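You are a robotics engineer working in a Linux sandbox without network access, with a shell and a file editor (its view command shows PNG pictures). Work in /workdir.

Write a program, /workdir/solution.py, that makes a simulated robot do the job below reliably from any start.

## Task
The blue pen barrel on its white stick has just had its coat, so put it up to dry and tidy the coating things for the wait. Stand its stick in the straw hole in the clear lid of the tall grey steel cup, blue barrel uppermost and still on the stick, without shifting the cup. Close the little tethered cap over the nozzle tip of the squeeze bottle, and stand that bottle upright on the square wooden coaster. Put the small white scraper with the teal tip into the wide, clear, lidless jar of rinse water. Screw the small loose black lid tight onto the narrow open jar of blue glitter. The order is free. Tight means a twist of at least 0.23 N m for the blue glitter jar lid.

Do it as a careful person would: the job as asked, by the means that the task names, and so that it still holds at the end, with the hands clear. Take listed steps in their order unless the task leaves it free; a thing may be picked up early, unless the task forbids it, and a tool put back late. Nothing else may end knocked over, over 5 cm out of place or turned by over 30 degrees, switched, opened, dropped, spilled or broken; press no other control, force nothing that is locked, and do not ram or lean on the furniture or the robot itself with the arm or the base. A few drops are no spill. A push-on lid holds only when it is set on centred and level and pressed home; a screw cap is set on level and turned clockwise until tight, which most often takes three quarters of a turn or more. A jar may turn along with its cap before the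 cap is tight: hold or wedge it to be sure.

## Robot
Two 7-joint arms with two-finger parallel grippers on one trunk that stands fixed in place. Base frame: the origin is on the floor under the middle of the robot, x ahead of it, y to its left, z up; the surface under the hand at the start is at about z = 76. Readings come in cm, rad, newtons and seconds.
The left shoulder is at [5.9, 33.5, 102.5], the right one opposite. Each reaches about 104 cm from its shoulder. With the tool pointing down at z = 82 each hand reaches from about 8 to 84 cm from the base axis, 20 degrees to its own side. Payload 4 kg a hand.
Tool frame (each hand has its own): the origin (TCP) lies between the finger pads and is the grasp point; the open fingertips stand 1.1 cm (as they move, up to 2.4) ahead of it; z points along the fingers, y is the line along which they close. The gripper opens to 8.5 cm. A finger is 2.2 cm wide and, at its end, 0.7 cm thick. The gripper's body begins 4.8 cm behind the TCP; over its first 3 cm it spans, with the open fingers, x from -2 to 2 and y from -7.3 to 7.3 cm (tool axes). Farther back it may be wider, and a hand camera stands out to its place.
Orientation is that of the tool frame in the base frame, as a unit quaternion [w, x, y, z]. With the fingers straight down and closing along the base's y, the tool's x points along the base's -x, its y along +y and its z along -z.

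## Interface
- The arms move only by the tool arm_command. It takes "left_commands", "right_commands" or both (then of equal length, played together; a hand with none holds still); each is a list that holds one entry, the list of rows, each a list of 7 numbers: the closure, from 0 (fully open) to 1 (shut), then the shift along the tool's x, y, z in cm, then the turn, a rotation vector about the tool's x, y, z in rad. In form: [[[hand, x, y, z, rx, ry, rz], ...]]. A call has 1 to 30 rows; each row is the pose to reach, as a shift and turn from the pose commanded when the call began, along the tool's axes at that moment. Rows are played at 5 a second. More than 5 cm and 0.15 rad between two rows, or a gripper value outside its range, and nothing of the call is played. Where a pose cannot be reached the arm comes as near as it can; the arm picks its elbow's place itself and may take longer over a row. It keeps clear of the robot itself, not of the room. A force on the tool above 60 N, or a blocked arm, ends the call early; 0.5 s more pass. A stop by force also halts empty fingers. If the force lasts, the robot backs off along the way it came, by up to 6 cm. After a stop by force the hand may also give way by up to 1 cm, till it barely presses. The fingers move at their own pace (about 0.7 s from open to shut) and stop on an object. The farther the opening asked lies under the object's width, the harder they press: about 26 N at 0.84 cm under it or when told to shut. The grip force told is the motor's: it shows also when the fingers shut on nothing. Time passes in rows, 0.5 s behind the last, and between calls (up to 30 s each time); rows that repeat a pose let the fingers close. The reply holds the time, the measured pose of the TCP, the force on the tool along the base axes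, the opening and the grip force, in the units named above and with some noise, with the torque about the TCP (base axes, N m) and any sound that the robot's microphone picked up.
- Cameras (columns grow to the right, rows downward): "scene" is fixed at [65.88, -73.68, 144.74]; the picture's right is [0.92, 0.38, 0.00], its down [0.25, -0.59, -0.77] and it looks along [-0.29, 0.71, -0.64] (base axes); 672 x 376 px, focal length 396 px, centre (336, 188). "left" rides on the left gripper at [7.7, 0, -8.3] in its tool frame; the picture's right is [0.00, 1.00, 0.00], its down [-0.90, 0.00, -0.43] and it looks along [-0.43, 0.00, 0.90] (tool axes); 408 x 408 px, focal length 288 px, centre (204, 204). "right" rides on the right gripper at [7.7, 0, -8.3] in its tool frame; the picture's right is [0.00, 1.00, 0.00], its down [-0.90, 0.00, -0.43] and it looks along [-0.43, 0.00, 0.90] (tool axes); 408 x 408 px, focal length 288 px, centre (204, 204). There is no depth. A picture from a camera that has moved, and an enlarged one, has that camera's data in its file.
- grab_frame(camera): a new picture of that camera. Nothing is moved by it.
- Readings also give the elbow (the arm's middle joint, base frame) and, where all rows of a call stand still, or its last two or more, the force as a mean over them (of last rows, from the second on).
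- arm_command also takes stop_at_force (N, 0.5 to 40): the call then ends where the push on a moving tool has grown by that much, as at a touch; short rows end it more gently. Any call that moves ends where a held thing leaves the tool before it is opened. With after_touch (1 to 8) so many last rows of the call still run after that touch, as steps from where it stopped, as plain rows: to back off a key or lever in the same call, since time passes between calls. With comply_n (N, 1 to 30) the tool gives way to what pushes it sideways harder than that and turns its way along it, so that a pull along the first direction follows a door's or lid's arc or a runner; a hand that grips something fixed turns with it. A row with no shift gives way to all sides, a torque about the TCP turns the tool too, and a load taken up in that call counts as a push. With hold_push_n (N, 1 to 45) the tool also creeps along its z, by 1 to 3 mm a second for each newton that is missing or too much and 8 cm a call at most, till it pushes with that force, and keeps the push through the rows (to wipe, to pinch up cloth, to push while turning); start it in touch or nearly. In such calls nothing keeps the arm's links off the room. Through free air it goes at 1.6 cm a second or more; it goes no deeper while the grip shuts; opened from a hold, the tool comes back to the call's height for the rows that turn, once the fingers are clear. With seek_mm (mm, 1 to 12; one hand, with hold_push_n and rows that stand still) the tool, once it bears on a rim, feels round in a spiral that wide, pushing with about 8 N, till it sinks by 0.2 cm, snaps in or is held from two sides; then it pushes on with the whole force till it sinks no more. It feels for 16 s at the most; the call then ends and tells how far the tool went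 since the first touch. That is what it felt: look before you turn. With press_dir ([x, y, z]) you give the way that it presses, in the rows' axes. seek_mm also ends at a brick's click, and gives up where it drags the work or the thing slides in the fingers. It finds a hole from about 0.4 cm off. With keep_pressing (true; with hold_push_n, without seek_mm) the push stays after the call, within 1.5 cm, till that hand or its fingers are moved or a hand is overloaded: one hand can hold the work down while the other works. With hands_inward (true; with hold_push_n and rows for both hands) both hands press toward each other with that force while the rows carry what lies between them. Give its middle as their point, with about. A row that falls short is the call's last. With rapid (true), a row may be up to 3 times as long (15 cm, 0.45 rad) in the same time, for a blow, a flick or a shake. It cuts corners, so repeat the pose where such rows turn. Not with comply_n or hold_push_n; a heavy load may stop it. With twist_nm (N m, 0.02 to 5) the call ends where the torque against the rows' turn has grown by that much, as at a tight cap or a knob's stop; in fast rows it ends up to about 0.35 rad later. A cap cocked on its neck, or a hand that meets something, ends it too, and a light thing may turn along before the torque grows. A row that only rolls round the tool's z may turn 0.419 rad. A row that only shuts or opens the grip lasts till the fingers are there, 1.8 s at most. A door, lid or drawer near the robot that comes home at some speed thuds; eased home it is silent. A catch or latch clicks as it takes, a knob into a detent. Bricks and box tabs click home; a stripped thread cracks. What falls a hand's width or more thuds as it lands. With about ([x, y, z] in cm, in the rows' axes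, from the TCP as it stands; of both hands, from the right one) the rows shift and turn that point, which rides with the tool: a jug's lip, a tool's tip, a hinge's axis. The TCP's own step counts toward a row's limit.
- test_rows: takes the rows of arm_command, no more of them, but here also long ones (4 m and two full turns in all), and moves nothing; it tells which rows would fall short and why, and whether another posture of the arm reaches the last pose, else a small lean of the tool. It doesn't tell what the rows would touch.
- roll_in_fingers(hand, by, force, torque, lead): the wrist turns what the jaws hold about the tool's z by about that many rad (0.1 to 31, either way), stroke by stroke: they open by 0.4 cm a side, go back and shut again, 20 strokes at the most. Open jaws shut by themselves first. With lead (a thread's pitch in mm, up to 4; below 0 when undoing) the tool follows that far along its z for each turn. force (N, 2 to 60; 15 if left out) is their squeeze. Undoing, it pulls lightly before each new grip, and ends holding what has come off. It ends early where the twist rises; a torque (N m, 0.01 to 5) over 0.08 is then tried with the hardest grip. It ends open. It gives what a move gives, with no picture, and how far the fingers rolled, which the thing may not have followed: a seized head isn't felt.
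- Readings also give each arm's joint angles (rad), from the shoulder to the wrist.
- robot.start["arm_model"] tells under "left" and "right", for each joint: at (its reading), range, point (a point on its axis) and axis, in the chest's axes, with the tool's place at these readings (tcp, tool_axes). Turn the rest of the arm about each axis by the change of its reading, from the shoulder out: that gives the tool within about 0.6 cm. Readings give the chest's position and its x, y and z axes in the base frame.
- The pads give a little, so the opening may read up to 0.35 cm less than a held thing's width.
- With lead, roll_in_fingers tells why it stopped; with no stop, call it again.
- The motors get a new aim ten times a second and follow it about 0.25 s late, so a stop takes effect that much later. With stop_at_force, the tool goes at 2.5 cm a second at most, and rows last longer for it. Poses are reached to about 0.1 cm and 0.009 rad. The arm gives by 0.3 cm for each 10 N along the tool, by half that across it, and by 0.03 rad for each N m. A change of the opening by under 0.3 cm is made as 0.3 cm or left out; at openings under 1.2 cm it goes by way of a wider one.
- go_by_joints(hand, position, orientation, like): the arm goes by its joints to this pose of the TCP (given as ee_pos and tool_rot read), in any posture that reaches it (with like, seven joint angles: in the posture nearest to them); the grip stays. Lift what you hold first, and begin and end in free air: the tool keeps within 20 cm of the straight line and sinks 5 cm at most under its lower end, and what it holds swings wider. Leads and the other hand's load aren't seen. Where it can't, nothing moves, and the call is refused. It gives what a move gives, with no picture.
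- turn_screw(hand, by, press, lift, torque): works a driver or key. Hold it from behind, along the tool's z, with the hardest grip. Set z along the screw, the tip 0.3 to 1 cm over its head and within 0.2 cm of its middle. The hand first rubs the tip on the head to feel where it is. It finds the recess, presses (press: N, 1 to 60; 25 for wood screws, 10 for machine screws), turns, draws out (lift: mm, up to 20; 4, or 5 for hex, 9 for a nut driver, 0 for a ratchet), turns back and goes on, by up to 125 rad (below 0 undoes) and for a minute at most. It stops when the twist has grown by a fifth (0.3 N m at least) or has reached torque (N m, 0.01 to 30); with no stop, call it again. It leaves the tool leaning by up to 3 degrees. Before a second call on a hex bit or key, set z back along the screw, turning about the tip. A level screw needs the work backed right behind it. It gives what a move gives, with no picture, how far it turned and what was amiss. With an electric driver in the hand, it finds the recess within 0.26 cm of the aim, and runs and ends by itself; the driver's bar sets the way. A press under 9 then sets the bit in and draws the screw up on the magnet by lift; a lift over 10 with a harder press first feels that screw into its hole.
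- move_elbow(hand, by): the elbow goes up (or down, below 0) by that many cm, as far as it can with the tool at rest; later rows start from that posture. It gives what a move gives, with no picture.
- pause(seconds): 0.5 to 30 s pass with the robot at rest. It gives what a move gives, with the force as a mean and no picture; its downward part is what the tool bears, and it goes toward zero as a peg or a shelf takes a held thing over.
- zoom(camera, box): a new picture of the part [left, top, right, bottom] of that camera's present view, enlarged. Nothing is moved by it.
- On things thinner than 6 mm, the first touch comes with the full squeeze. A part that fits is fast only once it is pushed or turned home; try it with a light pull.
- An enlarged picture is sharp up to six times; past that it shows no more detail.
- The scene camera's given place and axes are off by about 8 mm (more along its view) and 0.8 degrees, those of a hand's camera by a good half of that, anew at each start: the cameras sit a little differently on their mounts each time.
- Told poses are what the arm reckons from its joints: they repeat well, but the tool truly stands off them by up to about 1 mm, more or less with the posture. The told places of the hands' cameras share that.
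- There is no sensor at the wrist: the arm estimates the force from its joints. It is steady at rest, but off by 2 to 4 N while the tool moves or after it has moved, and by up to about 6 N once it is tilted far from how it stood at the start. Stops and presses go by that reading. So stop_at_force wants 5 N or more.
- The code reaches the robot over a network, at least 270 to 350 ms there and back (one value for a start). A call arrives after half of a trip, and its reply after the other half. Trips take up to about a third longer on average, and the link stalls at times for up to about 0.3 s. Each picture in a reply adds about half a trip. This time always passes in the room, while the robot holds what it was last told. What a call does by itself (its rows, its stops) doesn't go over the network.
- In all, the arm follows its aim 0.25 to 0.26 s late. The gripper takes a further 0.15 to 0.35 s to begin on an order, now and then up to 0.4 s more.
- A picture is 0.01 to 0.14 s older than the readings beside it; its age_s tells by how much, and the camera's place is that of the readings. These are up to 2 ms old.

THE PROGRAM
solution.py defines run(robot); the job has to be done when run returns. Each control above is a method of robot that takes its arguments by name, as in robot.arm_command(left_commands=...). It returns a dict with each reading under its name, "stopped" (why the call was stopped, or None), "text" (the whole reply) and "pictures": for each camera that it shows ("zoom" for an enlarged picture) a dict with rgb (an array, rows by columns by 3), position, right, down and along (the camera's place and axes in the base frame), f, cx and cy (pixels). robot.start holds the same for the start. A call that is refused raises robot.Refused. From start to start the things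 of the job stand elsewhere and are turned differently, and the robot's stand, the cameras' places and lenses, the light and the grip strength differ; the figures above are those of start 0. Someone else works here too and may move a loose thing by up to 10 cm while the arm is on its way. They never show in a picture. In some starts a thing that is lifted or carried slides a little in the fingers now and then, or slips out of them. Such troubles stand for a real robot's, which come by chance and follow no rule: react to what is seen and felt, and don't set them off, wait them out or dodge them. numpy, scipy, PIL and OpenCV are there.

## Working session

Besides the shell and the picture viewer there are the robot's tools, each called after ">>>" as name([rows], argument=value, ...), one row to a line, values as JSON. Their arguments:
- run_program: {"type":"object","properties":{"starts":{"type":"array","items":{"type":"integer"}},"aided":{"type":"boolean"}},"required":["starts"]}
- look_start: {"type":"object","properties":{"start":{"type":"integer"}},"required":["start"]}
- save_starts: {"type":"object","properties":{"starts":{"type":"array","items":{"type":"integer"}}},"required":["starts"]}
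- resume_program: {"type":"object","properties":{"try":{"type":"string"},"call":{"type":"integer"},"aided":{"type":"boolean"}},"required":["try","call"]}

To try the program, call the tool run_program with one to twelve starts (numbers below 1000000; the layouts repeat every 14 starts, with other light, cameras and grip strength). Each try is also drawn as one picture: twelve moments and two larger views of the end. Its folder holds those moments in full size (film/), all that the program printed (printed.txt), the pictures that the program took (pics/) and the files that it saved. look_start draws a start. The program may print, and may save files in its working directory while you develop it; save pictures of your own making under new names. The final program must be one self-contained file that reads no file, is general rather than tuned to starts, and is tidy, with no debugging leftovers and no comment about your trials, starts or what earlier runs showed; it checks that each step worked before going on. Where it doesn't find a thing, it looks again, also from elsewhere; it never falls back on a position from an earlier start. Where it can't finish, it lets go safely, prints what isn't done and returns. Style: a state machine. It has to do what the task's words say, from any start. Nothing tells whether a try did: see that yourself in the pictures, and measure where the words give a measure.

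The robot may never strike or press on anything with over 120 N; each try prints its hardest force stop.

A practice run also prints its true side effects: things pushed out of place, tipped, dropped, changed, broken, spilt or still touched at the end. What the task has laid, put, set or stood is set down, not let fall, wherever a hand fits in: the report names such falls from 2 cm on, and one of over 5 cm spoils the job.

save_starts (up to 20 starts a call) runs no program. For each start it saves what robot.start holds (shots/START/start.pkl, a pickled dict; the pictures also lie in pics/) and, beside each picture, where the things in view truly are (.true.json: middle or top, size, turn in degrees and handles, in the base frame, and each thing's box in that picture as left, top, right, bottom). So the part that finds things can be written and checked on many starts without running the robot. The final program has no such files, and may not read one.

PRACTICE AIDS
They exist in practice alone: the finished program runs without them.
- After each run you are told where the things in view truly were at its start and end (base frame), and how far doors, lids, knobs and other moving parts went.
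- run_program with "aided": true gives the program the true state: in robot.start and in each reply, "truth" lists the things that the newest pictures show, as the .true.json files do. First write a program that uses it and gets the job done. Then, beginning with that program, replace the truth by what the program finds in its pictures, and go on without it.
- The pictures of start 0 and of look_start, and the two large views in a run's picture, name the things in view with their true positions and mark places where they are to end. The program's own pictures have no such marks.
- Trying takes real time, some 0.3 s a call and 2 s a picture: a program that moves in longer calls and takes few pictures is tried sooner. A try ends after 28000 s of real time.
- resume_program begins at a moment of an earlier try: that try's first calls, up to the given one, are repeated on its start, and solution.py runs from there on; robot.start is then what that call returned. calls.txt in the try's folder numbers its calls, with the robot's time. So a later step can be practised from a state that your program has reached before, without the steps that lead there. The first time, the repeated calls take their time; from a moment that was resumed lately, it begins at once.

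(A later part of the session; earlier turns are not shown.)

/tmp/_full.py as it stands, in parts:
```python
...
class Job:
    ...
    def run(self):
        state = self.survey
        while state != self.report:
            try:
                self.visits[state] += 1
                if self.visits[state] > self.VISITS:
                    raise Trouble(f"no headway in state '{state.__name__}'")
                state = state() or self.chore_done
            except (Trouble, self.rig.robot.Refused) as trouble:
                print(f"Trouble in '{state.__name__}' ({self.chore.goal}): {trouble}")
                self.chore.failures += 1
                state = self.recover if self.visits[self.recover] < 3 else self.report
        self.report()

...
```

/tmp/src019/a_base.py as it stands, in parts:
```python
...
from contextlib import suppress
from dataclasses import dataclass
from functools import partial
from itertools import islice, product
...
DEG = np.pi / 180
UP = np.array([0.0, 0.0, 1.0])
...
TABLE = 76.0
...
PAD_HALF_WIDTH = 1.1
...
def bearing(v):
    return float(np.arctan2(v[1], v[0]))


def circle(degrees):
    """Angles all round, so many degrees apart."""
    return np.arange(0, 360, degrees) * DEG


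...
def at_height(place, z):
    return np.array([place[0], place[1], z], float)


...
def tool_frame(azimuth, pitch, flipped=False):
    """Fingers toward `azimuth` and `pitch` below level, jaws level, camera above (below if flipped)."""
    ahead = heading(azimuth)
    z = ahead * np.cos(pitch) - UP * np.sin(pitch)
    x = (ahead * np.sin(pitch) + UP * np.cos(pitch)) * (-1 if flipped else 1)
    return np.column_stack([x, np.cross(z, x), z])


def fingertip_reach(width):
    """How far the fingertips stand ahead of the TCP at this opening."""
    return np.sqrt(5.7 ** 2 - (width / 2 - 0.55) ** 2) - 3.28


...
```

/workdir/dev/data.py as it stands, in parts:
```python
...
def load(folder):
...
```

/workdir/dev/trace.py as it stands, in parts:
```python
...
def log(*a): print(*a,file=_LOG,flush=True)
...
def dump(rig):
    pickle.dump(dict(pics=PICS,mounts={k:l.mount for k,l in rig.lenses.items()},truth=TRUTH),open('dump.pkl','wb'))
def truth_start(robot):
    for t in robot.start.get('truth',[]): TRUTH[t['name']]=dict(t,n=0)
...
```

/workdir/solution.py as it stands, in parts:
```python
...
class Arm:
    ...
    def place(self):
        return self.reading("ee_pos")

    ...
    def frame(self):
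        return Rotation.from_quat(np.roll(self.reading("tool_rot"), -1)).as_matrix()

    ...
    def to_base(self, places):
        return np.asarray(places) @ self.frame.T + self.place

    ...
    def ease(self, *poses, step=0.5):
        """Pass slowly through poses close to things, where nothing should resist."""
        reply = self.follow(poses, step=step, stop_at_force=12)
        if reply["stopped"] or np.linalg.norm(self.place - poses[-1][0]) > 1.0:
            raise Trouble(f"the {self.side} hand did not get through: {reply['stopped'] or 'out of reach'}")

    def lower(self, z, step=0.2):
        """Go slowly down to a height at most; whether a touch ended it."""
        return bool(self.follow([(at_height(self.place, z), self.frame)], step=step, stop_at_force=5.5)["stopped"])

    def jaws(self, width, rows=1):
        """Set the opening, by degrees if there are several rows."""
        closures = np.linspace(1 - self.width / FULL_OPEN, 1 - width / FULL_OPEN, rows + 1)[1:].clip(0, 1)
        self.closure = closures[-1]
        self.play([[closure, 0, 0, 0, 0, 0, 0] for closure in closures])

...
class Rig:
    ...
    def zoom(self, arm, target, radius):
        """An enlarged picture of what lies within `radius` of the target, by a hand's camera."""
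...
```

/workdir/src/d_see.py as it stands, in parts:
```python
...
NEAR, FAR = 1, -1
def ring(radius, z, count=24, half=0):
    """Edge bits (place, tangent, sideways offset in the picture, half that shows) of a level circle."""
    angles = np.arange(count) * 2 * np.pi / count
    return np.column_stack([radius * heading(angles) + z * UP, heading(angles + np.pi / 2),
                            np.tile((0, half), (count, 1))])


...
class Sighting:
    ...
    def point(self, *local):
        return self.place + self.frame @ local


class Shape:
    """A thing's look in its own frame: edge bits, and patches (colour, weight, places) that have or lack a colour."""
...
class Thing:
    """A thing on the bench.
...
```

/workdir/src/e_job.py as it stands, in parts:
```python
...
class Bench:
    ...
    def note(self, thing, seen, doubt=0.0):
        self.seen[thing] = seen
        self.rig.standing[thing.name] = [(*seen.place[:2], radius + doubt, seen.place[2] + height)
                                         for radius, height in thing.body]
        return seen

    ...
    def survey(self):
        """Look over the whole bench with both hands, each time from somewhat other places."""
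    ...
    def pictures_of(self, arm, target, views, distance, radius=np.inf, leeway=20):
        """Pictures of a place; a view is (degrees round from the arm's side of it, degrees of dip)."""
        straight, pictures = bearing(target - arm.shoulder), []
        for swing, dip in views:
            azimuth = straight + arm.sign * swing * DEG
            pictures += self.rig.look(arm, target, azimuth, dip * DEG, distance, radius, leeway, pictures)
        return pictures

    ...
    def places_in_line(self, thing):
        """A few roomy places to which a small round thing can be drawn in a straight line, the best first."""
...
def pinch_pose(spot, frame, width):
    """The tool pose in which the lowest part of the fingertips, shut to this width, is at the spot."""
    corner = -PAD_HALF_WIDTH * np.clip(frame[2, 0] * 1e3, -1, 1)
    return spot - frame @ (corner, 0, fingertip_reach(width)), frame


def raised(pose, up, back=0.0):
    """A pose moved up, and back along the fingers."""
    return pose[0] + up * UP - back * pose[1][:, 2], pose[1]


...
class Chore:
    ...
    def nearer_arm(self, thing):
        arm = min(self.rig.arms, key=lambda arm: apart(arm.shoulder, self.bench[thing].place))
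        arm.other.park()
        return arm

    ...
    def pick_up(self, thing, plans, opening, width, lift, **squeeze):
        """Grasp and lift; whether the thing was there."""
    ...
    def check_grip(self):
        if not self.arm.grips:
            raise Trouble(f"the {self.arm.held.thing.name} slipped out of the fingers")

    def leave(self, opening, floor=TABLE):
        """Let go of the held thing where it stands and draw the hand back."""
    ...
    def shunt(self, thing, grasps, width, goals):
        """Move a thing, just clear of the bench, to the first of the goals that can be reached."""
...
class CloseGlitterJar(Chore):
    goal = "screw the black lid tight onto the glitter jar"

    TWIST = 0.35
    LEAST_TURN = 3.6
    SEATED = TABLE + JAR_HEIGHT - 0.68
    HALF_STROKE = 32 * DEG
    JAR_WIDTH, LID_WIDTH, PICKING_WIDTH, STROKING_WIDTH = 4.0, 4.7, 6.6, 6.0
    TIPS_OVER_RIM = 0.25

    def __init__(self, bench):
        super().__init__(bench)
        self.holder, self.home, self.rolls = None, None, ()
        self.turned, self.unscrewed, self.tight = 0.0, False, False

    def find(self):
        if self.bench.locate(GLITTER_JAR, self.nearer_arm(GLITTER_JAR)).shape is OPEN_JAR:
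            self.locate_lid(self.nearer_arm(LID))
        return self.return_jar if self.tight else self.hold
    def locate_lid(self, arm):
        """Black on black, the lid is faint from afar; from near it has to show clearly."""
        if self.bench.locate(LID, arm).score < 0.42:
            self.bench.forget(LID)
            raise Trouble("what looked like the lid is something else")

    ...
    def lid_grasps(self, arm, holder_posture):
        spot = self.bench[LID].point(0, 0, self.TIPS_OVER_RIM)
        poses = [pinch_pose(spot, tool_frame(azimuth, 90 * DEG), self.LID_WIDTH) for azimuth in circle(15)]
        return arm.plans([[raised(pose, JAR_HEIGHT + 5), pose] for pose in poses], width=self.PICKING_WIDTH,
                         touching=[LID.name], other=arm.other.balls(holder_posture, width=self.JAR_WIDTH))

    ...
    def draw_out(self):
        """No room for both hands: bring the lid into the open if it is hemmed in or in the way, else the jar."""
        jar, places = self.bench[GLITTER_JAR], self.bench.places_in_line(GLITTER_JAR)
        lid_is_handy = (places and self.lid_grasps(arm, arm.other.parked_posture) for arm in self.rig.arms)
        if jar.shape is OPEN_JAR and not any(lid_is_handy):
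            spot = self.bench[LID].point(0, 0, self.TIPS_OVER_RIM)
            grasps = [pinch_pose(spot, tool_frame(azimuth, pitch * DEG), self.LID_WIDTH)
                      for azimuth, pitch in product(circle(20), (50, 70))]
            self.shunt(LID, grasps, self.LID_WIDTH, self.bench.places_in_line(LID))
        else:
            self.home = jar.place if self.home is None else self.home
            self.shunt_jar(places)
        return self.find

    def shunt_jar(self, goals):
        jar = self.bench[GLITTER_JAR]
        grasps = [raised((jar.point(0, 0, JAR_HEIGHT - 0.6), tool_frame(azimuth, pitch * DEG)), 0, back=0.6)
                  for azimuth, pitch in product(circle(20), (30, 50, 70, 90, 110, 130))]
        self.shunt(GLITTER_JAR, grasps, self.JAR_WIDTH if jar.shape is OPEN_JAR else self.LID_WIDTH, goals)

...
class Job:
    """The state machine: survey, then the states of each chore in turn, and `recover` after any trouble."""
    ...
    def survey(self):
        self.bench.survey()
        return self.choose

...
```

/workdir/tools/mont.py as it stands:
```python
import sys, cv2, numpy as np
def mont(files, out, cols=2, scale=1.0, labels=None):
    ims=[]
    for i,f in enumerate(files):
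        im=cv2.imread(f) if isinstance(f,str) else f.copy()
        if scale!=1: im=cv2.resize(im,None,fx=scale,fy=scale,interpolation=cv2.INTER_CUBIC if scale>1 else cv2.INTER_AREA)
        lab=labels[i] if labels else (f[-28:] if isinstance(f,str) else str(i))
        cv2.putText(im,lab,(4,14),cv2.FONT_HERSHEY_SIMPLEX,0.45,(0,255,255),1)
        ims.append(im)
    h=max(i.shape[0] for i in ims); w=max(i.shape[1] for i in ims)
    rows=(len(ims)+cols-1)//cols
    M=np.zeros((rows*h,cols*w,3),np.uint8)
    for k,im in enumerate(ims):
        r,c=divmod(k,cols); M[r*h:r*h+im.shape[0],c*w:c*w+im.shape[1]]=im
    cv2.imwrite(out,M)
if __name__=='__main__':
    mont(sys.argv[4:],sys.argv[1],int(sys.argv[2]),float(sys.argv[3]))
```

```bash
cd /workdir; cat src/d_see.py
```

```text
# ---------------------------------------------------------------- finding things

NEAR, FAR = 1, -1


def ring(radius, z, count=24, half=0):
    """Edge bits (place, tangent, sideways offset in the picture, half that shows) of a level circle."""
    angles = np.arange(count) * 2 * np.pi / count
    return np.column_stack([radius * heading(angles) + z * UP, heading(angles + np.pi / 2),
                            np.tile((0, half), (count, 1))])


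def line(corners, spacing, half=0):
    """Edge bits along a chain of corners."""
    bits = []
    for a, b in zip(np.array(corners[:-1], float), np.array(corners[1:], float)):
        count = max(1, round(np.linalg.norm(b - a) / spacing))
        bits += [(*(a + (b - a) * (i + 0.5) / count), *unit(b - a), 0, half) for i in range(count)]
    return np.array(bits)


def flanks(a, b, radii, spacing):
    """Edge bits of both sides of a round rod, as they show from any view."""
    bits = line([a, b], spacing)
    bits[:, 6] = np.linspace(*np.broadcast_to(radii, 2), len(bits))
    return np.vstack([bits, bits * (1, 1, 1, 1, 1, 1, -1, 1)])


def level(corners, z):
    return [(x, y, z) for x, y in corners]


@dataclass
class Sighting:
    """Where a shape was seen, and how well."""
    shape: "Shape"
    place: np.ndarray
    frame: np.ndarray
    score: float

    @property
    def azimuth(self):
        return bearing(self.frame[:, 0])

    @property
    def sure(self):
        return self.score > self.shape.sure

    def point(self, *local):
        return self.place + self.frame @ local


class Shape:
    """A thing's look in its own frame: edge bits, and patches (colour, weight, places) that have or lack a colour."""

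    def __init__(self, edges, patches=(), sure=0.4):
        self.edges, self.patches, self.sure = np.vstack(edges), patches, sure

    def shifted(self, by):
        return Shape([self.edges + (*by, 0, 0, 0, 0, 0)], [(*patch[:2], patch[2] + by) for patch in self.patches],
                     self.sure)

    def match(self, pictures, places, frames, blur):
        """The score of each pose, with edges and colours blurred by so many cm."""
        groups = [self.edges[:, :3]] + [patch[2] for patch in self.patches]
        spots = [(places[:, None] + group @ frames.transpose(0, 2, 1)).astype(np.float32) for group in groups]
        ahead = spots[0] + (0.1 * self.edges[:, 3:6] @ frames.transpose(0, 2, 1)).astype(np.float32)
        facing = (np.cross(self.edges[:, 3:6], UP) * self.edges[:, 7:] @ frames.transpose(0, 2, 1)).astype(np.float32)
        middles = spots[0].mean(1)
        sums, seen = np.zeros((2, len(groups), len(places)))
        for picture in pictures:
            shown = picture.sees(spots[0][:, ::len(self.edges) // 6]).any(1)
            if not shown.any():
                continue
            softness = blur * np.median(picture.scale(middles[shown]))
            for k, group in enumerate(spots):
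                pixels = picture.project(group[shown])
                weights = picture.sample(picture.free, pixels)
                if k:
                    values = picture.sample(picture.layer(self.patches[k - 1][0], softness), pixels)
                else:
                    tx, ty = np.moveaxis(unit(picture.project(ahead[shown]) - pixels), -1, 0)
                    pixels += np.stack([ty, -tx], -1) * (self.edges[:, 6] * picture.scale(group[shown]))[..., None]
                    field = picture.sample(picture.layer("edges", softness), pixels)
                    values = field[..., 0] * (ty * ty - tx * tx) - 2 * field[..., 1] * tx * ty
                    weights *= 1 + np.sign(((picture.place - group[shown]) * facing[shown]).sum(2))
                sums[k, shown] += (values * weights).mean(1)
                seen[k, shown] += weights.mean(1)
        return np.array([1.0] + [patch[1] for patch in self.patches]) @ (sums / (seen + 0.15 * np.sqrt(len(pictures))))

    def fit(self, pictures, posing, guesses, steps, blur):
        """The best sighting that ever finer steps lead to from the guesses; `posing` turns guesses into poses."""
        rng = np.random.default_rng(0)
        steps, keep = np.array(steps, float), 64
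        while True:
            scores = np.concatenate([self.match(pictures, *posing(guesses[i:i + 3000]), blur)
                                     for i in range(0, len(guesses), 3000)])
            guesses = guesses[np.argsort(-scores)[:keep]]
            if blur < 0.012:
                places, frames = posing(guesses[:1])
                return Sighting(self, places[0], frames[0], float(scores.max()))
            jitter = rng.uniform(-0.8, 0.8, (len(guesses), 5 * len(steps), len(steps))) * steps
            guesses = np.vstack([guesses, *(guesses[:, None] + jitter)])
            steps, blur, keep = 0.62 * steps, 0.62 * blur, max(4, keep // 2)


def lying_at(z):
    """The posing of guesses (x, y, azimuth) at a height."""
    return lambda guesses: (guesses * (1, 1, 0) + z * UP, Rotation.from_rotvec(guesses * UP).as_matrix())


def best_of(sightings):
    """The clearest of the sightings that are sure, or None."""
    return max((seen for seen in sightings if seen.sure), key=lambda seen: seen.score, default=None)


@dataclass(eq=False)
class Thing:
    """A thing on the bench.

    shapes: its ways to look. lift: its origin's height. body: (radius, height) of the cylinders to keep clear of.
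    mark: for a thing that is not round, (colour, size, place along x) of the spot by which it is first noticed.
    rod: (one end, other end, radius) of the room that it takes when carried. region: where it may be.
    """
    name: str
    shapes: list
    lift: float = 0.0
    body: tuple = ()
    mark: tuple = None
    rod: tuple = None
    region: tuple = BENCH

    @property
    def height(self):
        return max((height for _, height in self.body), default=0.0)

    def find(self, pictures, near=None, within=0.0, floor=TABLE):
        """Its sighting within a distance of a place, or anywhere on the bench; None if it is not clearly seen."""
        return best_of(self.search(shape, pictures, near, within, floor + self.lift) for shape in self.shapes)

    def refind(self, pictures, last):
        """Its sighting if it still shows as it was last seen, and no better elsewhere; else None."""
        span, swing, z = np.arange(-3, 4) * 0.2, 2 * DEG if self.mark else 0.0, last.place[2]
        guesses = dots(last.place[0] + span, last.place[1] + span, last.azimuth + np.unique(np.arange(-2, 3) * swing))
        here = last.shape.fit(pictures, lying_at(z), guesses, (0.2, 0.2, swing), 0.14)
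        elsewhere = self.search(last.shape, pictures, last.place, MOVED_AT_MOST, z)
        return here if here.score > max(0.6 * last.shape.sure, elsewhere.sure * (elsewhere.score - 0.04)) else None

    def search(self, shape, pictures, near, within, z):
        step = 0.6
        if near is None:
            spots = dots(np.arange(*self.region[:2], step), np.arange(*self.region[2:], step), z)
        else:
            step = min(step, within / 6)
            span = np.arange(-within, within + step, step)
            spots = dots(near[0] + span, near[1] + span, z)
        guesses, swing = (self.turned_guesses(pictures, spots), 5 * DEG) if self.mark else (spots * (1, 1, 0), 0.0)
        return shape.fit(pictures, lying_at(z), guesses, (step, step, swing), 0.7 * step)

    def balls(self, place, frame):
        return rod_balls(place + frame @ self.rod[0], place + frame @ self.rod[1], self.rod[2])

    def turned_guesses(self, pictures, spots):
        colour, size, offset = self.mark
        sums, seen = np.zeros((2, len(spots)))
        for picture in pictures:
            shown = picture.sees(spots)
            if shown.any():
                blur = size * np.median(picture.scale(spots[shown]))
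                standing_out = picture.layer(colour, blur) - picture.layer(colour, 2.5 * blur)
                sums += shown * picture.sample(standing_out, picture.project(spots))
                seen += shown
        likely = spots[np.argsort(-sums / (seen + 0.5))[:120]]
        return np.vstack([(likely - offset * heading(azimuth)) * (1, 1, 0) + azimuth * UP for azimuth in circle(6)])


def scraper_shape(edges, blade, spine):
    """A teal blade on a pale handle; unlike the pen's barrel, it has no colour elsewhere."""
    beyond = dots(np.arange(6.5, 9), 0, 0.3)
    return Shape(edges, [("teal", 0.4, blade), ("pale", 0.2, spine), ("teal", -0.4, spine),
                         ("blue", -0.5, spine), ("blue", -0.3, beyond)], sure=0.8)


def flat_scraper(side):
    handle = np.array([(-5.4, -0.7), (-5.2, -1.05), (1.05, -1.2), (4.05, -0.85), (4.45, -0.35), (4.1, 0.65),
                       (3.05, 1.25), (-4.65, 1.05), (-5.1, 0.65), (-5.4, -0.7)]) * (1, side)
    tip = np.array([(3.35, 1.15), (3.35, 2.0), (5.45, 2.2), (4.6, -0.5)]) * (1, side)
    return scraper_shape([line(level(handle, 0.1), 0.7), line(level(tip, 0.1), 0.5)],
                         dots((3.9, 4.3, 4.7), (1.3 * side, 1.7 * side), 0.1), dots(np.arange(-4.5, 3), 0, 0.4))


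def scraper_on_edge(slope, blade_height):
    """It rests on its straight edge or, sloping, on the corner of its blade."""
    def sloping(corners, z):
        return np.array([(x, y, z + slope * (x + 5)) for x, y in corners])

    outline = ((-5.2, -0.42), (4.0, -0.42), (4.0, 0.42), (-5.2, 0.42), (-5.2, -0.42))
    return scraper_shape([line(sloping(outline, 1.6), 0.6, FAR), line(sloping(outline, -0.3), 0.6, NEAR)],
                         dots((4.7, 4.9), 0, (blade_height - 0.3, blade_height + 0.3)),
                         sloping(dots(np.arange(-4.5, 3), 0), 0.7))


def square(half, z):
    return level([(half, half), (-half, half), (-half, -half), (half, -half), (half, half)], z)


GLITTER = ("blue", 0.3, dots((-0.7, 0.7), (-0.7, 0.7), (1.0, 2.0)))
OPEN_JAR = Shape([ring(2.0, JAR_HEIGHT), ring(2.05, 0.2, 12)], [GLITTER], sure=0.5)
LIDDED_JAR = Shape([ring(2.32, JAR_HEIGHT + 0.3, half=FAR), ring(2.35, JAR_HEIGHT - 0.8, half=NEAR),
                    ring(2.05, 0.2, 16, NEAR), flanks(UP, 6 * UP, 2.03, 1.2)], [GLITTER], sure=0.45)
STAND = Thing("phone stand", [Shape([ring(8.0, 0.6, 30), flanks(8 * UP, 17 * UP, 1.35, 1.0)],
                                    [("pale", -0.4, ring(6.0, 1.2, 10)[:, :3])], sure=0.3)],
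              body=((5.0, 52.0),), region=BACK_STRIP)
CUP = Thing("cup", [Shape([ring(4.8, 18.0), ring(4.15, 18.0), ring(0.87, HOLE_HEIGHT, 12)], sure=0.35)],
            body=((5.3, 18.0),))
WATER_JAR = Thing("water jar", [Shape([ring(3.6, 9.0, 32), ring(3.65, 0.1, 16)], sure=0.35)], body=((3.7, 9.0),))
GLITTER_JAR = Thing("glitter jar", [OPEN_JAR, LIDDED_JAR], body=((2.3, 7.8),), rod=(1.5 * UP, 6 * UP, 1.8))
BOTTLE = Thing("bottle", [Shape([ring(2.1, 16.5, 10), ring(3.03, 13.9, 12), ring(2.9, 11.1, 14), ring(3.05, 0.4, 8),
                                 flanks(UP, 13 * UP, 3.05, 1.2), flanks(15.3 * UP, 16.3 * UP, 2.15, 0.5),
                                 flanks(17.7 * UP, 19.9 * UP, (0.45, 0.3), 0.6)],
                                [("cream", 0.25, dots((-1.2, 1.2), (-1.2, 1.2), (2.5, 5.5, 8.5))),
                                 ("cream", -0.25, ring(8.0, 8.0, 12)[:, :3])], sure=0.35)],
               body=((3.2, 15.0), (2.3, 17.3), (1.3, 20.6)), rod=(3 * UP, 16 * UP, 3.2))
LID = Thing("black lid", [Shape([ring(2.32, 1.12, 36, FAR), ring(2.25, 1.15, 16, NEAR), ring(2.35, 0.05, 36, NEAR)],
                                [("pale", -0.2, ring(1.4, 1.2, 8)[:, :3]), ("blue", -0.4, ring(1.0, 1.2, 6)[:, :3]),
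                                 ("gleam", -0.6, ring(2.3, 0.6, 24)[:, :3])], sure=0.3)],
            body=((2.4, 1.2),), rod=(UP, 1.2 * UP, 2.3))
COASTER = Thing("coaster", [Shape([line(square(5.0, 0.85), 1.0)],
                                  [("wood", 0.5, line(square(4.0, 0.9), 2.0)[:, :3]),
                                   ("wood", -0.5, line(square(6.5, 0.1), 3.0)[:, :3])], sure=0.55)],
                mark=("wood", 2.5, 0.0))
FLAT_SCRAPERS = [flat_scraper(1), flat_scraper(-1)]
SCRAPER = Thing("scraper", FLAT_SCRAPERS + [scraper_on_edge(0.1, 0.6), scraper_on_edge(0.0, 2.0)], lift=0.5,
                mark=("teal", 0.7, 4.4), rod=((-4.5, 0, 0), (4.3, 0, 0), 1.8))
PEN = Thing("pen", [Shape([flanks((0, 0, 0), (15.5, 0, 0), 0.35, 0.8), flanks((15.5, 0, 0), (29.5, 0, 0), 0.53, 1.0)],
                          [("blue", 0.6, dots([*np.arange(15.7, 22.4, 0.4), *np.arange(26.5, 29.4, 0.4)], 0, 0)),
                           ("blue", -0.4, dots([*np.arange(12.9, 15.4, 0.4), *np.arange(29.7, 32, 0.4)], 0, 0))],
                          sure=0.62).shifted((-STICK_GRIP, 0, 0))],
            lift=0.68, mark=("blue", 0.4, 19 - STICK_GRIP), rod=((-STICK_GRIP, 0, 0), (29.5 - STICK_GRIP, 0, 0), 1.0))

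# The bottle's top from near, and the tip cap with its strap as they stand when shut, seen from their hinge.
NOZZLE = Thing("nozzle", [Shape([ring(0.19, 19.95, 12), ring(2.15, 16.5, 20), ring(3.0, 13.7, 20),
                                 flanks(17.7 * UP, 19.8 * UP, (0.46, 0.3), 0.25),
                                 flanks(15.4 * UP, 16.3 * UP, 2.17, 0.3)], sure=0.17)])
HINGE = np.array([0.85, 0.0, 17.3])
STRAP = np.array([(1.15, 0.07, 17.7), (1.33, 0.07, 19.1), (1.1, 0.07, 20.1), (0.45, 0.07, 20.5)])
TIP_CAP = Shape([flanks(19.05 * UP, 20.15 * UP, 0.46, 0.14), ring(0.46, 19.02, 10), ring(0.38, 20.27, 10),
                 line(STRAP, 0.35), line(STRAP * (1, -1, 1), 0.35),
                 flanks((0.63, 0, 17.7), (0.75, 0, 19.0), 0.07, 0.3)], sure=0.2).shifted(-HINGE)


def find_tip_cap(pictures, bottle):
    """The sighting of the bottle's tip cap, or None."""
    def posing(guesses):
        turned = Rotation.from_rotvec(guesses[:, :1] * UP)
        opened = Rotation.from_rotvec(guesses[:, 1:] * (0, 1, 0))
        return bottle.place + turned.apply(HINGE), (turned * opened).as_matrix()

    guesses = dots(circle(4), np.arange(0, 101, 4) * DEG)
    return best_of([TIP_CAP.fit(pictures, posing, guesses, (4 * DEG, 4 * DEG), 0.07)])
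```

```bash
cd /workdir; grep -H "Trouble" runs/01[369]_*/printed.txt runs/029_*/printed.txt | grep -v start75 | sed 's/runs\///; s/\/printed.txt//; s/the commanded pose.*//; s/Trouble in//' | cut -c1-170; ls tools dev; cat dev/drops.py dev/trace.py dev/full.py; head -c 1500 dev/mockfull.py
```

```text
013_start36: 'check' (stand the pen's stick in the straw hole of the cup): the pen does not show upright in the cup
013_start36: 'check' (stand the pen's stick in the straw hole of the cup): the pen does not show upright in the cup
016_start43: 'check' (stand the squeeze bottle on the coaster): the bottle does not show on the coaster
019_start56: 'carry' (put the scraper into the jar of rinse water): the left arm was stopped: stopped (left hand): the held thing left the tool; 
019_start58: 'carry' (put the scraper into the jar of rinse water): the left arm was stopped: stopped (left hand): the held thing left the tool; 
019_start63: 'find' (close the tip cap of the squeeze bottle): the bottle is not where it was
019_start63: 'find' (close the tip cap of the squeeze bottle): the bottle is not to be seen
019_start63: 'pick' (stand the squeeze bottle on the coaster): no way to reach the bottle
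019_start63: 'find' (stand the squeeze bottle on the coaster): the bottle is not to be seen
019_start63: 'find' (close the tip cap of the squeeze bottle): the bottle is not to be seen
019_start63: 'find' (close the tip cap of the squeeze bottle): the bottle is not to be seen
019_start63: 'find' (stand the squeeze bottle on the coaster): the bottle is not to be seen
019_start63: 'find' (stand the squeeze bottle on the coaster): the bottle is not to be seen
019_start63: 'find' (close the tip cap of the squeeze bottle): the bottle is not to be seen
019_start63: 'find' (stand the squeeze bottle on the coaster): the bottle is not to be seen
029_start70: 'pick' (put the scraper into the jar of rinse water): the left hand fell short: stopped in row 6 (left hand): the held thing left the tool; 
029_start72: 'carry' (put the scraper into the jar of rinse water): the right arm was stopped: stopped (right hand): the held thing left the tool; 
029_start76: 'pick' (put the scraper into the jar of rinse water): the left hand fell short: stopped in row 5 (left hand): the held thing left the tool; 
dev:
data.py
drops.py
e1.py
e2.py
e3.py
e4.py
e5.py
full.py
leg.py
lib0.py
mock.py
mockfull.py
mockrand.py
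model.py
slips.py
t_cal.py
t_cal2.py
t_cal3.py
t_cap.py
t_col.py
t_find.py
t_find2.py
t_hold.py
t_leg.py
t_leg2.py
t_lid.py
t_margin.py
t_near.py
t_plan.py
t_refind.py
t_scan.py
t_scrap.py
t_slide.py
trace.py
util.py

tools:
grips.py
mont.py
pics.py
raw.py
scores.py
slides.py
sub.py
sumry.py
tq.sh
tr.sh

# ---- dev: let each thing fall once during its lift or carry, to practise the recovery
_dropped=set(); MODE={}
_move=Arm.move; _leg=Arm.fly_leg
def _mode():
    return MODE.setdefault('m','lift' if round(T('rinse water jar')[1]) in (42,29) else 'carry')
def _drop(self):
    _dropped.add(self.held.thing.name); log('   DROP',self.held.thing.name,self.place)
    c=self.closure; self.play([[max(0,1-(self.width+1.0)/FULL_OPEN),0,0,0,0,0,0]]*3)
    self.play([[c,0,0,0,0,0,0]]*2)
def _move_drop(self,place,frame=None,**o):
    if self.held and self.held.thing.name not in _dropped and place[2]-self.place[2]>1 and (_mode()=='lift' or self.held.thing is BOTTLE):
        _move(self,at_height(place,min(place[2],self.place[2]+8)),frame,**o); _drop(self)
    return _move(self,place,frame,**o)
def _leg_drop(self,goal,splits=3):
    if self.held and self.held.thing.name not in _dropped:
        _dropped.add(self.held.thing.name); _leg(self,self.posture+(goal-self.posture)*0.25,splits); _drop(self)
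    return _leg(self,goal,splits)
Arm.move=_move_drop; Arm.fly_leg=_leg_drop
# ---- development tracing (not part of the final program)
import pickle, time
np.set_printoptions(precision=2, suppress=True, linewidth=220)
TRUTH={}; PICS=[]; NCALL=[0]; TAG=['']; WATCH=[]; _LOG=open('trace.txt','w')
def log(*a): print(*a,file=_LOG,flush=True)
def _short(t):
    return f"{t['name'][-9:]}:{t.get('centre')}"+(f" now={t['now']}" if 'now' in t else '')+(f" y{t['yaw']} t{t.get('tilt')}" if 'yaw' in t else '')
_call=Rig.call
def _traced(self, control, **kw):
    NCALL[0]+=1
    try: r=_call(self, control, **kw)
    except self.robot.Refused as e:
        log(f'[{NCALL[0]}] {control} REFUSED',e); raise
    for t in r.get('truth',[]): TRUTH[t['name']]=dict(t,n=NCALL[0])
    seen=[_short(t) for t in r.get('truth',[]) if t['name'] in WATCH]
    if 'left_ee_pos' in r:
        sides=[kw['hand']] if 'hand' in kw else [s for s in ('left','right') if f'{s}_commands' in kw] or ['left','right']
        extra=[l for l in r['text'].split('\n') if not l.startswith(('left_','right_','chest','clock','left joints','right joints'))]
        opts={k:v for k,v in kw.items() if k not in('left_commands','right_commands','hand','position','orientation','like')}
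        for s in sides:
            a=getattr(self,s)
            log(f"[{NCALL[0]} t={r['clock']}] {control[:3]} {s[0]} p={a.place} F={a.reading('wrist_force')} T={a.reading('ft_torque')} w={a.width} gf={a.reading('finger_force')}"
                  +(f" dq={np.abs(a.posture-kw['like']).max():.2f}" if 'like' in kw else ''),opts or '',[e.split('; the commanded')[0] for e in extra] or '',*seen)
    else: log(f"[{NCALL[0]}] {control} {kw.get('camera','')} #{len(PICS)}",*seen)
    return r
Rig.call=_traced
_pic=Rig.picture
def _kept(self,data,camera):
    p=_pic(self,data,camera); p.index=len(PICS)
    PICS.append(dict(data={k:(v if k!='rgb' else cv2.imencode('.png',np.ascontiguousarray(v,np.uint8))[1]) for k,v in data.items()},camera=camera,balls=p.robot_balls,n=NCALL[0],tag=TAG[0],truth=dict(TRUTH),
        hands={a.side:(a.place,a.frame,a.width) for a in self.arms},held={a.side:(a.held.thing.name,a.held.place,a.held.frame) for a in self.arms if a.held}))
    return p
Rig.picture=_kept
def dump(rig):
    pickle.dump(dict(pics=PICS,mounts={k:l.mount for k,l in rig.lenses.items()},truth=TRUTH),open('dump.pkl','wb'))
def truth_start(robot):
    for t in robot.start.get('truth',[]): TRUTH[t['name']]=dict(t,n=0)
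def T(name,key='centre'): return np.array(TRUTH[name][key],float)

# ---- dev wrapper for the full job
import traceback
NAMES={'water jar':'rinse water jar','glitter jar':'blue glitter jar','bottle':'squeeze bottle','nozzle':'squeeze bottle','black lid':'blue glitter jar lid','coaster':'wooden coaster'}
def true_pose(name,t=None):
    t=t or TRUTH
    c=lambda n:np.array(t[n]['centre'],float)
    try:
        if name=='scraper':
            a=t['silicone scraper']['yaw']*DEG; return c('silicone scraper')-.5*heading(a+np.pi/2),a+3*DEG
        if name=='pen':
            a=(t['pen stick']['yaw']-90)*DEG; return c('pen stick')+(STICK_GRIP-9.5)*heading(a),a
        if name=='cup': return c('clear cup lid')-[0,.4,0],None
        if name=='coaster': return c('wooden coaster'),t['wooden coaster']['yaw']*DEG
        return c(NAMES[name]),None
    except KeyError: return None,None
SHAPE_NAME={id(s):(t.name,i) for t in (*Bench.THINGS,NOZZLE) for i,s in enumerate(t.shapes)}; SHAPE_NAME[id(TIP_CAP)]=('tipcap',0)
_fit=Shape.fit
def _fit_logged(self,pictures,posing,guesses,steps,blur):
    t0=time.process_time(); s=_fit(self,pictures,posing,guesses,steps,blur)
    name,i=SHAPE_NAME.get(id(self),('?',0)); p,a=true_pose(name)
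    err='' if p is None else f' err={(s.place-p)[:2]}'+('' if a is None else f' da={wrap(s.azimuth-a)/DEG:.0f}')
    if name=='tipcap': err=f' open={np.arccos(s.frame[2,2])/DEG:.0f} true={TRUTH.get("bottle tip cap",{}).get("now")}'
    log(f"   fit {name}{i} pics={[q.index for q in pictures] if len(pictures)<5 else len(pictures)} {s.score:.2f}{'' if s.sure else ' UNSURE'} at {s.place}{err} {time.process_time()-t0:.1f}s")
    return s
Shape.fit=_fit_logged
def _wrap_state(cls,name):
    f=getattr(cls,name)
    def g(self,*a,**k):
        TAG[0]=f'{cls.__name__}.{name}'; log(f'== {TAG[0]} cpu={time.process_time():.0f}')
        try: return f(self,*a,**k)
        except Trouble as e: log('!! TROUBLE',e); raise
    g.__name__=name; setattr(cls,name,g)
import inspect
for _c in (*Chore.__subclasses__(),Job):
    for _n,_f in list(vars(_c).items()):
        if inspect.isfunction(_f) and not _n.startswith('_') and _f.__code__.co_argcount==1 and _n not in('lift','run','sinking'): _wrap_state(_c,_n)
_moved={}
_call2=Rig.call
def _watch_moves(self,control,**kw):
    r=_call2(self,control,**kw)
    for t in r.get('truth',[]):
        if 'centre' in t and 'scrap ' not in t['name']+' ' and t['name'] in MOVERS:
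            key=(*t['centre'],t.get('tilt',0)/5,t.get('now',0)/5)
            if t['name'] in _moved and np.abs(np.subtract(key,_moved[t['name']])).max()>0.25: log('   ~~',_short(t))
            if t['name'] not in _moved or np.abs(np.subtract(key,_moved[t['name']])).max()>0.25: _moved[t['name']]=key
    return r
MOVERS={*NAMES.values(),'silicone scraper','pen stick','clear cup lid','bottle tip cap'}
Rig.call=_watch_moves
def run(robot):
    truth_start(robot)
    for t in TRUTH.values():
        if t['name'] in MOVERS: _moved[t['name']]=(*t['centre'],t.get('tilt',0)/5,t.get('now',0)/5); log('   ..',_short(t))
    job=Job(robot)
    try: job.run()
    except Exception: log(traceback.format_exc()); raise
    finally:
        log('END clock',job.rig.readings['clock'],'cpu',time.process_time()); print('clock',job.rig.readings['clock'],'calls',NCALL[0],'pics',len(PICS))
        dump(job.rig)
_mml=cv2.minMaxLoc
def _mml_logged(a):
    r=_mml(a); log(f'   drift {r[1]:.2f} {np.subtract(r[3],10)}'); return r
cv2.minMaxLoc=_mml_logged
"""Run the full job on the kinematic mock with truth-based finders."""
import sys,os,glob,time
sys.path.insert(0,'/workdir/dev')
from mock import Mock
os.chdir('/tmp')
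src='\n'.join(open(f).read() for f in sorted(glob.glob('/workdir/src/*.py'))+['/workdir/dev/trace.py','/workdir/dev/full.py'])
open('/tmp/_full.py','w').write(src)
import types
M=types.ModuleType('sol'); sys.modules['sol']=M; exec(compile(src,'/tmp/_full.py','exec'),M.__dict__)
import numpy as np
class Sim(Mock):
    def reply(s,**kw):
        r=super().reply(**kw)
        for k in s.ch:
            if s.obj[k] and s.w[k]<s.obj[k]: r[f'{k}_gripper_width']=s.obj[k]; r[f'{k}_finger_force']=30
        return r
    def arm_command(s,**kw):
        if 'twist_nm' in kw and getattr(s,'strokes',0)>4: kw={k:([v[0][:2]] if 'commands' in k else v) for k,v in kw.items()}
        r=super().arm_command(**kw)
        if 'twist_nm' in kw:
            s.strokes=getattr(s,'strokes',0)+1; s.lidded=True
            if s.strokes>4: r['stopped']='twist'
        return r
def go(n,edit=None):
    sim=Sim(n); sim.obj={'left':0,'right':0}; sim.lidded=False; sim.capped=False
    if edit: edit({t['name']:t for t in sim.start['truth']})
    def find(self,pictures,near=None,within=0,floor=M.TABLE):
        if self is M.STAND: return M.Sighting(self.shapes[0],np.array([86.4,-14.7,76]),np.eye(3),1)
        p,a=M.true_pose(self.name)
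        if self is M.BOTTLE and floor>M.TABLE: p=near
        return M.Sighting(self.shapes[int(self is M.GLITT
```

```bash
cd /workdir; cat dev/t_lid.py dev/data.py; ls runs/*/dump.pkl | wc -l; ls -d runs/*/dump.pkl | sed 's/runs\///; s/_start.*//' | uniq -c | tr '\n' ' '; nproc; cat runs/029_start75/pics/137_right.json | head -c 600; cp solution.py /tmp/solution_v029.py; cp -r src /tmp/src_v029; mkdir -p keep; cp solution.py keep/solution_v029.py
```

```text
import sys; sys.path.insert(0,'/workdir/dev')
from data import *
P,d=load('009_start2')
ims=[]
for i in (22,23,24,35,36,44,45,61):
    p=P[i]; t=p.truth['blue glitter jar lid']; c=np.array(t['centre']); print(i,t['centre'],t['size'],t['foot_top_z'],t['n'],p.n)
    im=np.clip((bgr(p)/255.)**.6*330-40,0,255).astype(np.uint8); u=p.project(c); h=int(3.4*p.scale(c)); k=400/(2*h)
    M=np.array([[k,0,200-k*u[0]],[0,k,200-k*u[1]]]); im=cv2.warpAffine(im,M,(400,400),flags=cv2.INTER_CUBIC)
    for r,z,col in((2.35,-.6,(0,0,255)),(2.35,.5,(0,255,0))):
        for q in p.project(c+ring(r,z,24)[:,:3]): cv2.circle(im,tuple(int(v) for v in M@[*q,1]),1,col,-1)
    ims.append(im)
cv2.imwrite('/workdir/view/a.png',np.vstack([np.hstack(ims[:4]),np.hstack(ims[4:])]))
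"""Load dumps with the classes of src/."""
import glob, pickle, sys, cv2, numpy as np
sys.path.insert(0,'/workdir/tools')
from mont import mont
np.set_printoptions(precision=2, suppress=True, linewidth=200)
_src='\n'.join(open(f).read() for f in sorted(glob.glob('/workdir/src/[a-d]*_*.py')))
open('/tmp/_all.py','w').write(_src)
exec(compile(_src,'/tmp/_all.py','exec'),globals())
def load(folder):
    d=pickle.load(open(f'/workdir/runs/{folder}/dump.pkl','rb'))
    out=[]; L={}
    for p in d['pics']:
        data=dict(p['data']); data['rgb']=cv2.imdecode(data['rgb'],cv2.IMREAD_COLOR)
        c=p['camera']
        if c not in L: L[c]=Lens(c,data['rgb']); L[c].mount=d['mounts'][c]
        q=Picture(data,L[c],p['balls']); q.camera=c; q.tag=p['tag']; q.truth=p['truth']; q.n=p['n']; q.hands=p['hands']; q.held=p.get('held')
        out.append(q)
    return out,d
def bgr(p): return p.rgb[:,:,::-1].copy()
import util
def grid(p,o,ex,ey,xr,yr,s,step=1,lab=1):
    q=dict(position=p.place,right=p.axes[:,0],down=p.axes[:,1],along=p.axes[:,2],f=p.f,cx=p.centre[0]+.5,cy=p.centre[1]+.5,rgb=p.rgb)
    return util.gridview(q,o,ex,ey,xr,yr,s,step,lab)
def load_cal(folder,cal):
    P,d=load(folder); m=load(cal)[1]['mounts']
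    for p in P: p.remount(m[p.camera])
    return P,d
def true_pose(name,t):
    c=lambda n:np.array(t[n]['centre'],float)
    if name=='scraper':
        a=t['silicone scraper']['yaw']*DEG; return c('silicone scraper')-.5*heading(a+np.pi/2),a+3*DEG
    if name=='pen':
        a=(t['pen stick']['yaw']-90)*DEG; return c('pen stick')+(STICK_GRIP-9.5)*heading(a),a
    if name=='cup': return c('clear cup lid')-[0,.4,0],None
    if name=='coaster': return c('wooden coaster'),t['wooden coaster']['yaw']*DEG
    return c({'water jar':'rinse water jar','glitter jar':'blue glitter jar','bottle':'squeeze bottle','black lid':'blue glitter jar lid'}[name]),None
81
      3 005      12 006       4 007       1 008       1 009       4 010       4 011       8 012      12 013       4 014       6 015      12 016       6 017       4 018 2
{"position": [44.8, -1.77, 110.79], "right": [0.6317, -0.7752, 0.0015], "down": [-0.7581, -0.6175, 0.2096], "along": [-0.1616, -0.1336, -0.9778], "f": 287.8, "cx": 204.0, "cy": 204.0, "age_s": 0.033}
```

```bash
cd /workdir; cat > /tmp/crop.py <<'E'
import sys,cv2,json,glob,numpy as np
P=np.array([42.0,-2.6,76.6]); ims=[]
for f in sorted(glob.glob('/workdir/runs/029_start75/pics/*.json')):
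    n=f.split('/')[-1][:-5]
    if int(n[:3])<110: continue
    d=json.load(open(f)); A=np.array([d['right'],d['down'],d['along']]); l=A@(P-d['position'])
    if l[2]<5: continue
    u,v=d['cx']+d['f']*l[0]/l[2],d['cy']+d['f']*l[1]/l[2]; im=cv2.imread(f[:-5]+'.png')
    if not(10<u<im.shape[1]-10 and 10<v<im.shape[0]-10): continue
    s=int(5*d['f']/l[2])
    c=cv2.getRectSubPix(im,(2*s,2*s),(u,v)); c=cv2.resize(c,(150,150),interpolation=cv2.INTER_CUBIC)
    c=np.clip((c.astype(float)-20)*2.6,0,255).astype(np.uint8); cv2.putText(c,n,(2,12),0,.4,(0,255,255),1); ims.append(c)
while len(ims)%10: ims.append(0*ims[0])
cv2.imwrite('/workdir/view/a.png',np.vstack([np.hstack(ims[i:i+10]) for i in range(0,len(ims),10)]))
E
python3 /tmp/crop.py
```

```text
(no output)
```

View /workdir/view/a.png

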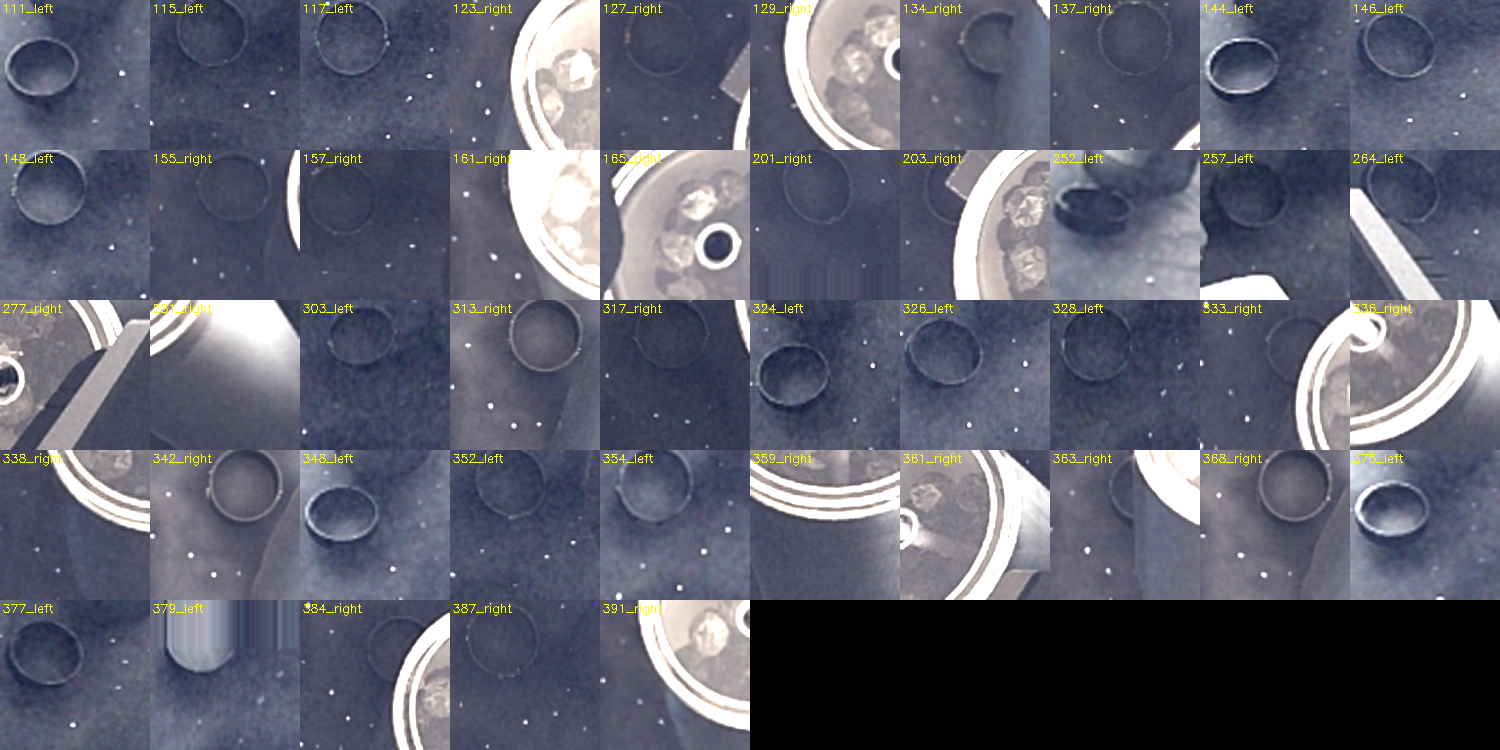

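```bash
cd /workdir; python3 - <<'E'
import re
p='src/d_see.py'; s=open(p).read()
a=s.index('LID = Thing("black lid"'); b=s.index('COASTER = Thing(')
s=s[:a]+'''DARK_MIDDLE = [("pale", -0.2, ring(1.4, 1.2, 8)[:, :3]), ("blue", -0.4, ring(1.0, 1.2, 6)[:, :3])]
UPRIGHT_LID = Shape([ring(2.32, 1.12, 36, FAR), ring(2.25, 1.15, 16, NEAR), ring(2.35, 0.05, 36, NEAR)],
                    [*DARK_MIDDLE, ("gleam", -0.6, ring(2.3, 0.6, 24)[:, :3])], sure=0.3)
UPTURNED_LID = Shape([ring(2.35, 1.15, 24), ring(2.15, 1.15, 24), ring(2.35, 0.05, 12, NEAR)], DARK_MIDDLE, sure=0.3)
LID = Thing("black lid", [UPRIGHT_LID], body=((2.4, 1.2),), rod=(UP, 1.2 * UP, 2.3))
'''+s[b:]
open(p,'w').write(s)
p='src/a_base.py'; s=open(p).read()
s=s.replace('from dataclasses import dataclass\n','from dataclasses import dataclass, replace\n'); open(p,'w').write(s)
p='src/e_job.py'; s=open(p).read()
old=s[s.index('            spot = self.bench[LID].point(0, 0, self.TIPS_OVER_RIM)\n            grasps'):s.index('        else:\n            self.home = jar.place')]
s=s.replace(old,'            self.shunt_lid()\n')
s=s.replace('''    def shunt_jar(self, goals):
''','''    def shunt_lid(self):
        spot = self.bench[LID].point(0, 0, self.TIPS_OVER_RIM)
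        grasps = [pinch_pose(spot, tool_frame(azimuth, pitch * DEG), self.LID_WIDTH)
                  for azimuth, pitch in product(circle(20), (50, 70))]
        self.shunt(LID, grasps, self.LID_WIDTH, self.bench.places_in_line(LID))

    def shunt_jar(self, goals):
''')
s=s.replace('''    @property
    def top(self):
''','''    def tippings(self, place, azimuth):
        """Two swings that each turn the lid by a quarter, just clear of the bench, about one corner of the pads."""
        middle = at_height(place, TABLE + self.LID_WIDTH / 2 + self.SWING_GAP)
        frames = [tool_frame(azimuth, pitch * DEG) for pitch in range(40, 131, 15)]
        corners = [(side * (PAD_HALF_WIDTH - 0.25), 0, fingertip_reach(self.LID_WIDTH) - 0.25) for side in (-1, 1)]
        return [[(middle - frame @ corner, frame) for frame in frames] for corner in corners]

    def stand_lid_on_edge(self):
        """The lid lies open side up: tip it onto its edge and leave it there between the opened fingers."""
        lid, options = self.bench[LID], []
        for azimuth in circle(15):
            up, over = self.tippings(lid.place, azimuth)
            options.append([raised(up[0], 2, back=6), raised(up[0], -self.SWING_RISE), *up,
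                            raised(over[-1], -self.SWING_RISE), raised(over[-1], -1, back=9)])
        plans = self.rig.plans(options, 0.0, 4, margin=1.0, width=self.PICKING_WIDTH, touching=[LID.name])
        if not plans:
            self.shunt_lid()
            return self.find
        ways_in = [replace(plan, poses=plan.poses[:2]) for plan in plans]
        if not self.pick_up(LID, ways_in, self.PICKING_WIDTH, self.LID_WIDTH, self.SWING_RISE):
            return self.find
        arm = self.arm
        up, self.swing = self.tippings(arm.to_base(arm.held.place), bearing(arm.frame[:, 2]))
        arm.ease(*up)
        self.check_grip()
        arm.lower(arm.place[2] - self.SWING_GAP - 0.1, step=0.1)
        arm.jaws(self.LID_WIDTH + 1.0, rows=6)
        return self.lay_lid_over

    def lay_lid_over(self):
        arm = self.arm
        arm.ease(*self.swing[::-1], raised(self.swing[0], -self.SWING_GAP))
        arm.jaws(0.0, rows=8)
        self.check_grip()
        arm.ease(*self.swing)
        self.check_grip()
        arm.lower(arm.place[2] - self.SWING_RISE - 0.1)
        arm.held.shape, arm.held.place = UPRIGHT_LID, arm.held.place * (-1, 1, 1)
        self.leave(self.PICKING_WIDTH)
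        return self.find

    @property
    def top(self):
''')
s=s.replace('''    TIPS_OVER_RIM = 0.25
''','''    TIPS_OVER_RIM = 0.25
    SWING_GAP, SWING_RISE = 0.5, 2.25
''')
s=s.replace("self.holder, self.home, self.rolls = None, None, ()","self.holder, self.home, self.rolls, self.swing = None, None, (), ()")
open(p,'w').write(s)
E
cat > dev/flip.py <<'E'

# ---- dev: turn the lid over, take pictures, turn it back
def run(robot):
    truth_start(robot)
    job=Job(robot); c=job.chores[1]; b=job.bench
    def shots(tag):
        arm=c.nearer_arm(LID); f=b[LID].point(0,0,.7)
        TAG[0]=tag+'.near'; b.pictures_of(arm,f,[(0,70)],34)
        TAG[0]=tag+'.zoom'; job.rig.zoom(arm,f,5); b.pictures_of(arm,f,[(-40,45),(40,45)],28,5)
    def flip():
        s=c.stand_lid_on_edge
        for _ in range(4):
            n=s()
            if n==c.lay_lid_over: return n()
    try:
        job.survey(); c.locate_lid(c.nearer_arm(LID)); shots('up')
        flip(); lid=b[LID]; lid.shape=UPTURNED_LID
        shots('down')
        TAG[0]='down.survey'; b.survey(); b.note(LID,lid)
        flip(); c.locate_lid(c.nearer_arm(LID))
    except Trouble as e: print('TROUBLE',e)
    except Exception: log(traceback.format_exc()); raise
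    finally: dump(job.rig)
E
cat src/*.py dev/trace.py dev/full.py dev/flip.py > solution.py; python3 -c "import solution"; rm -f trace.txt
```

```text
(no output)
```

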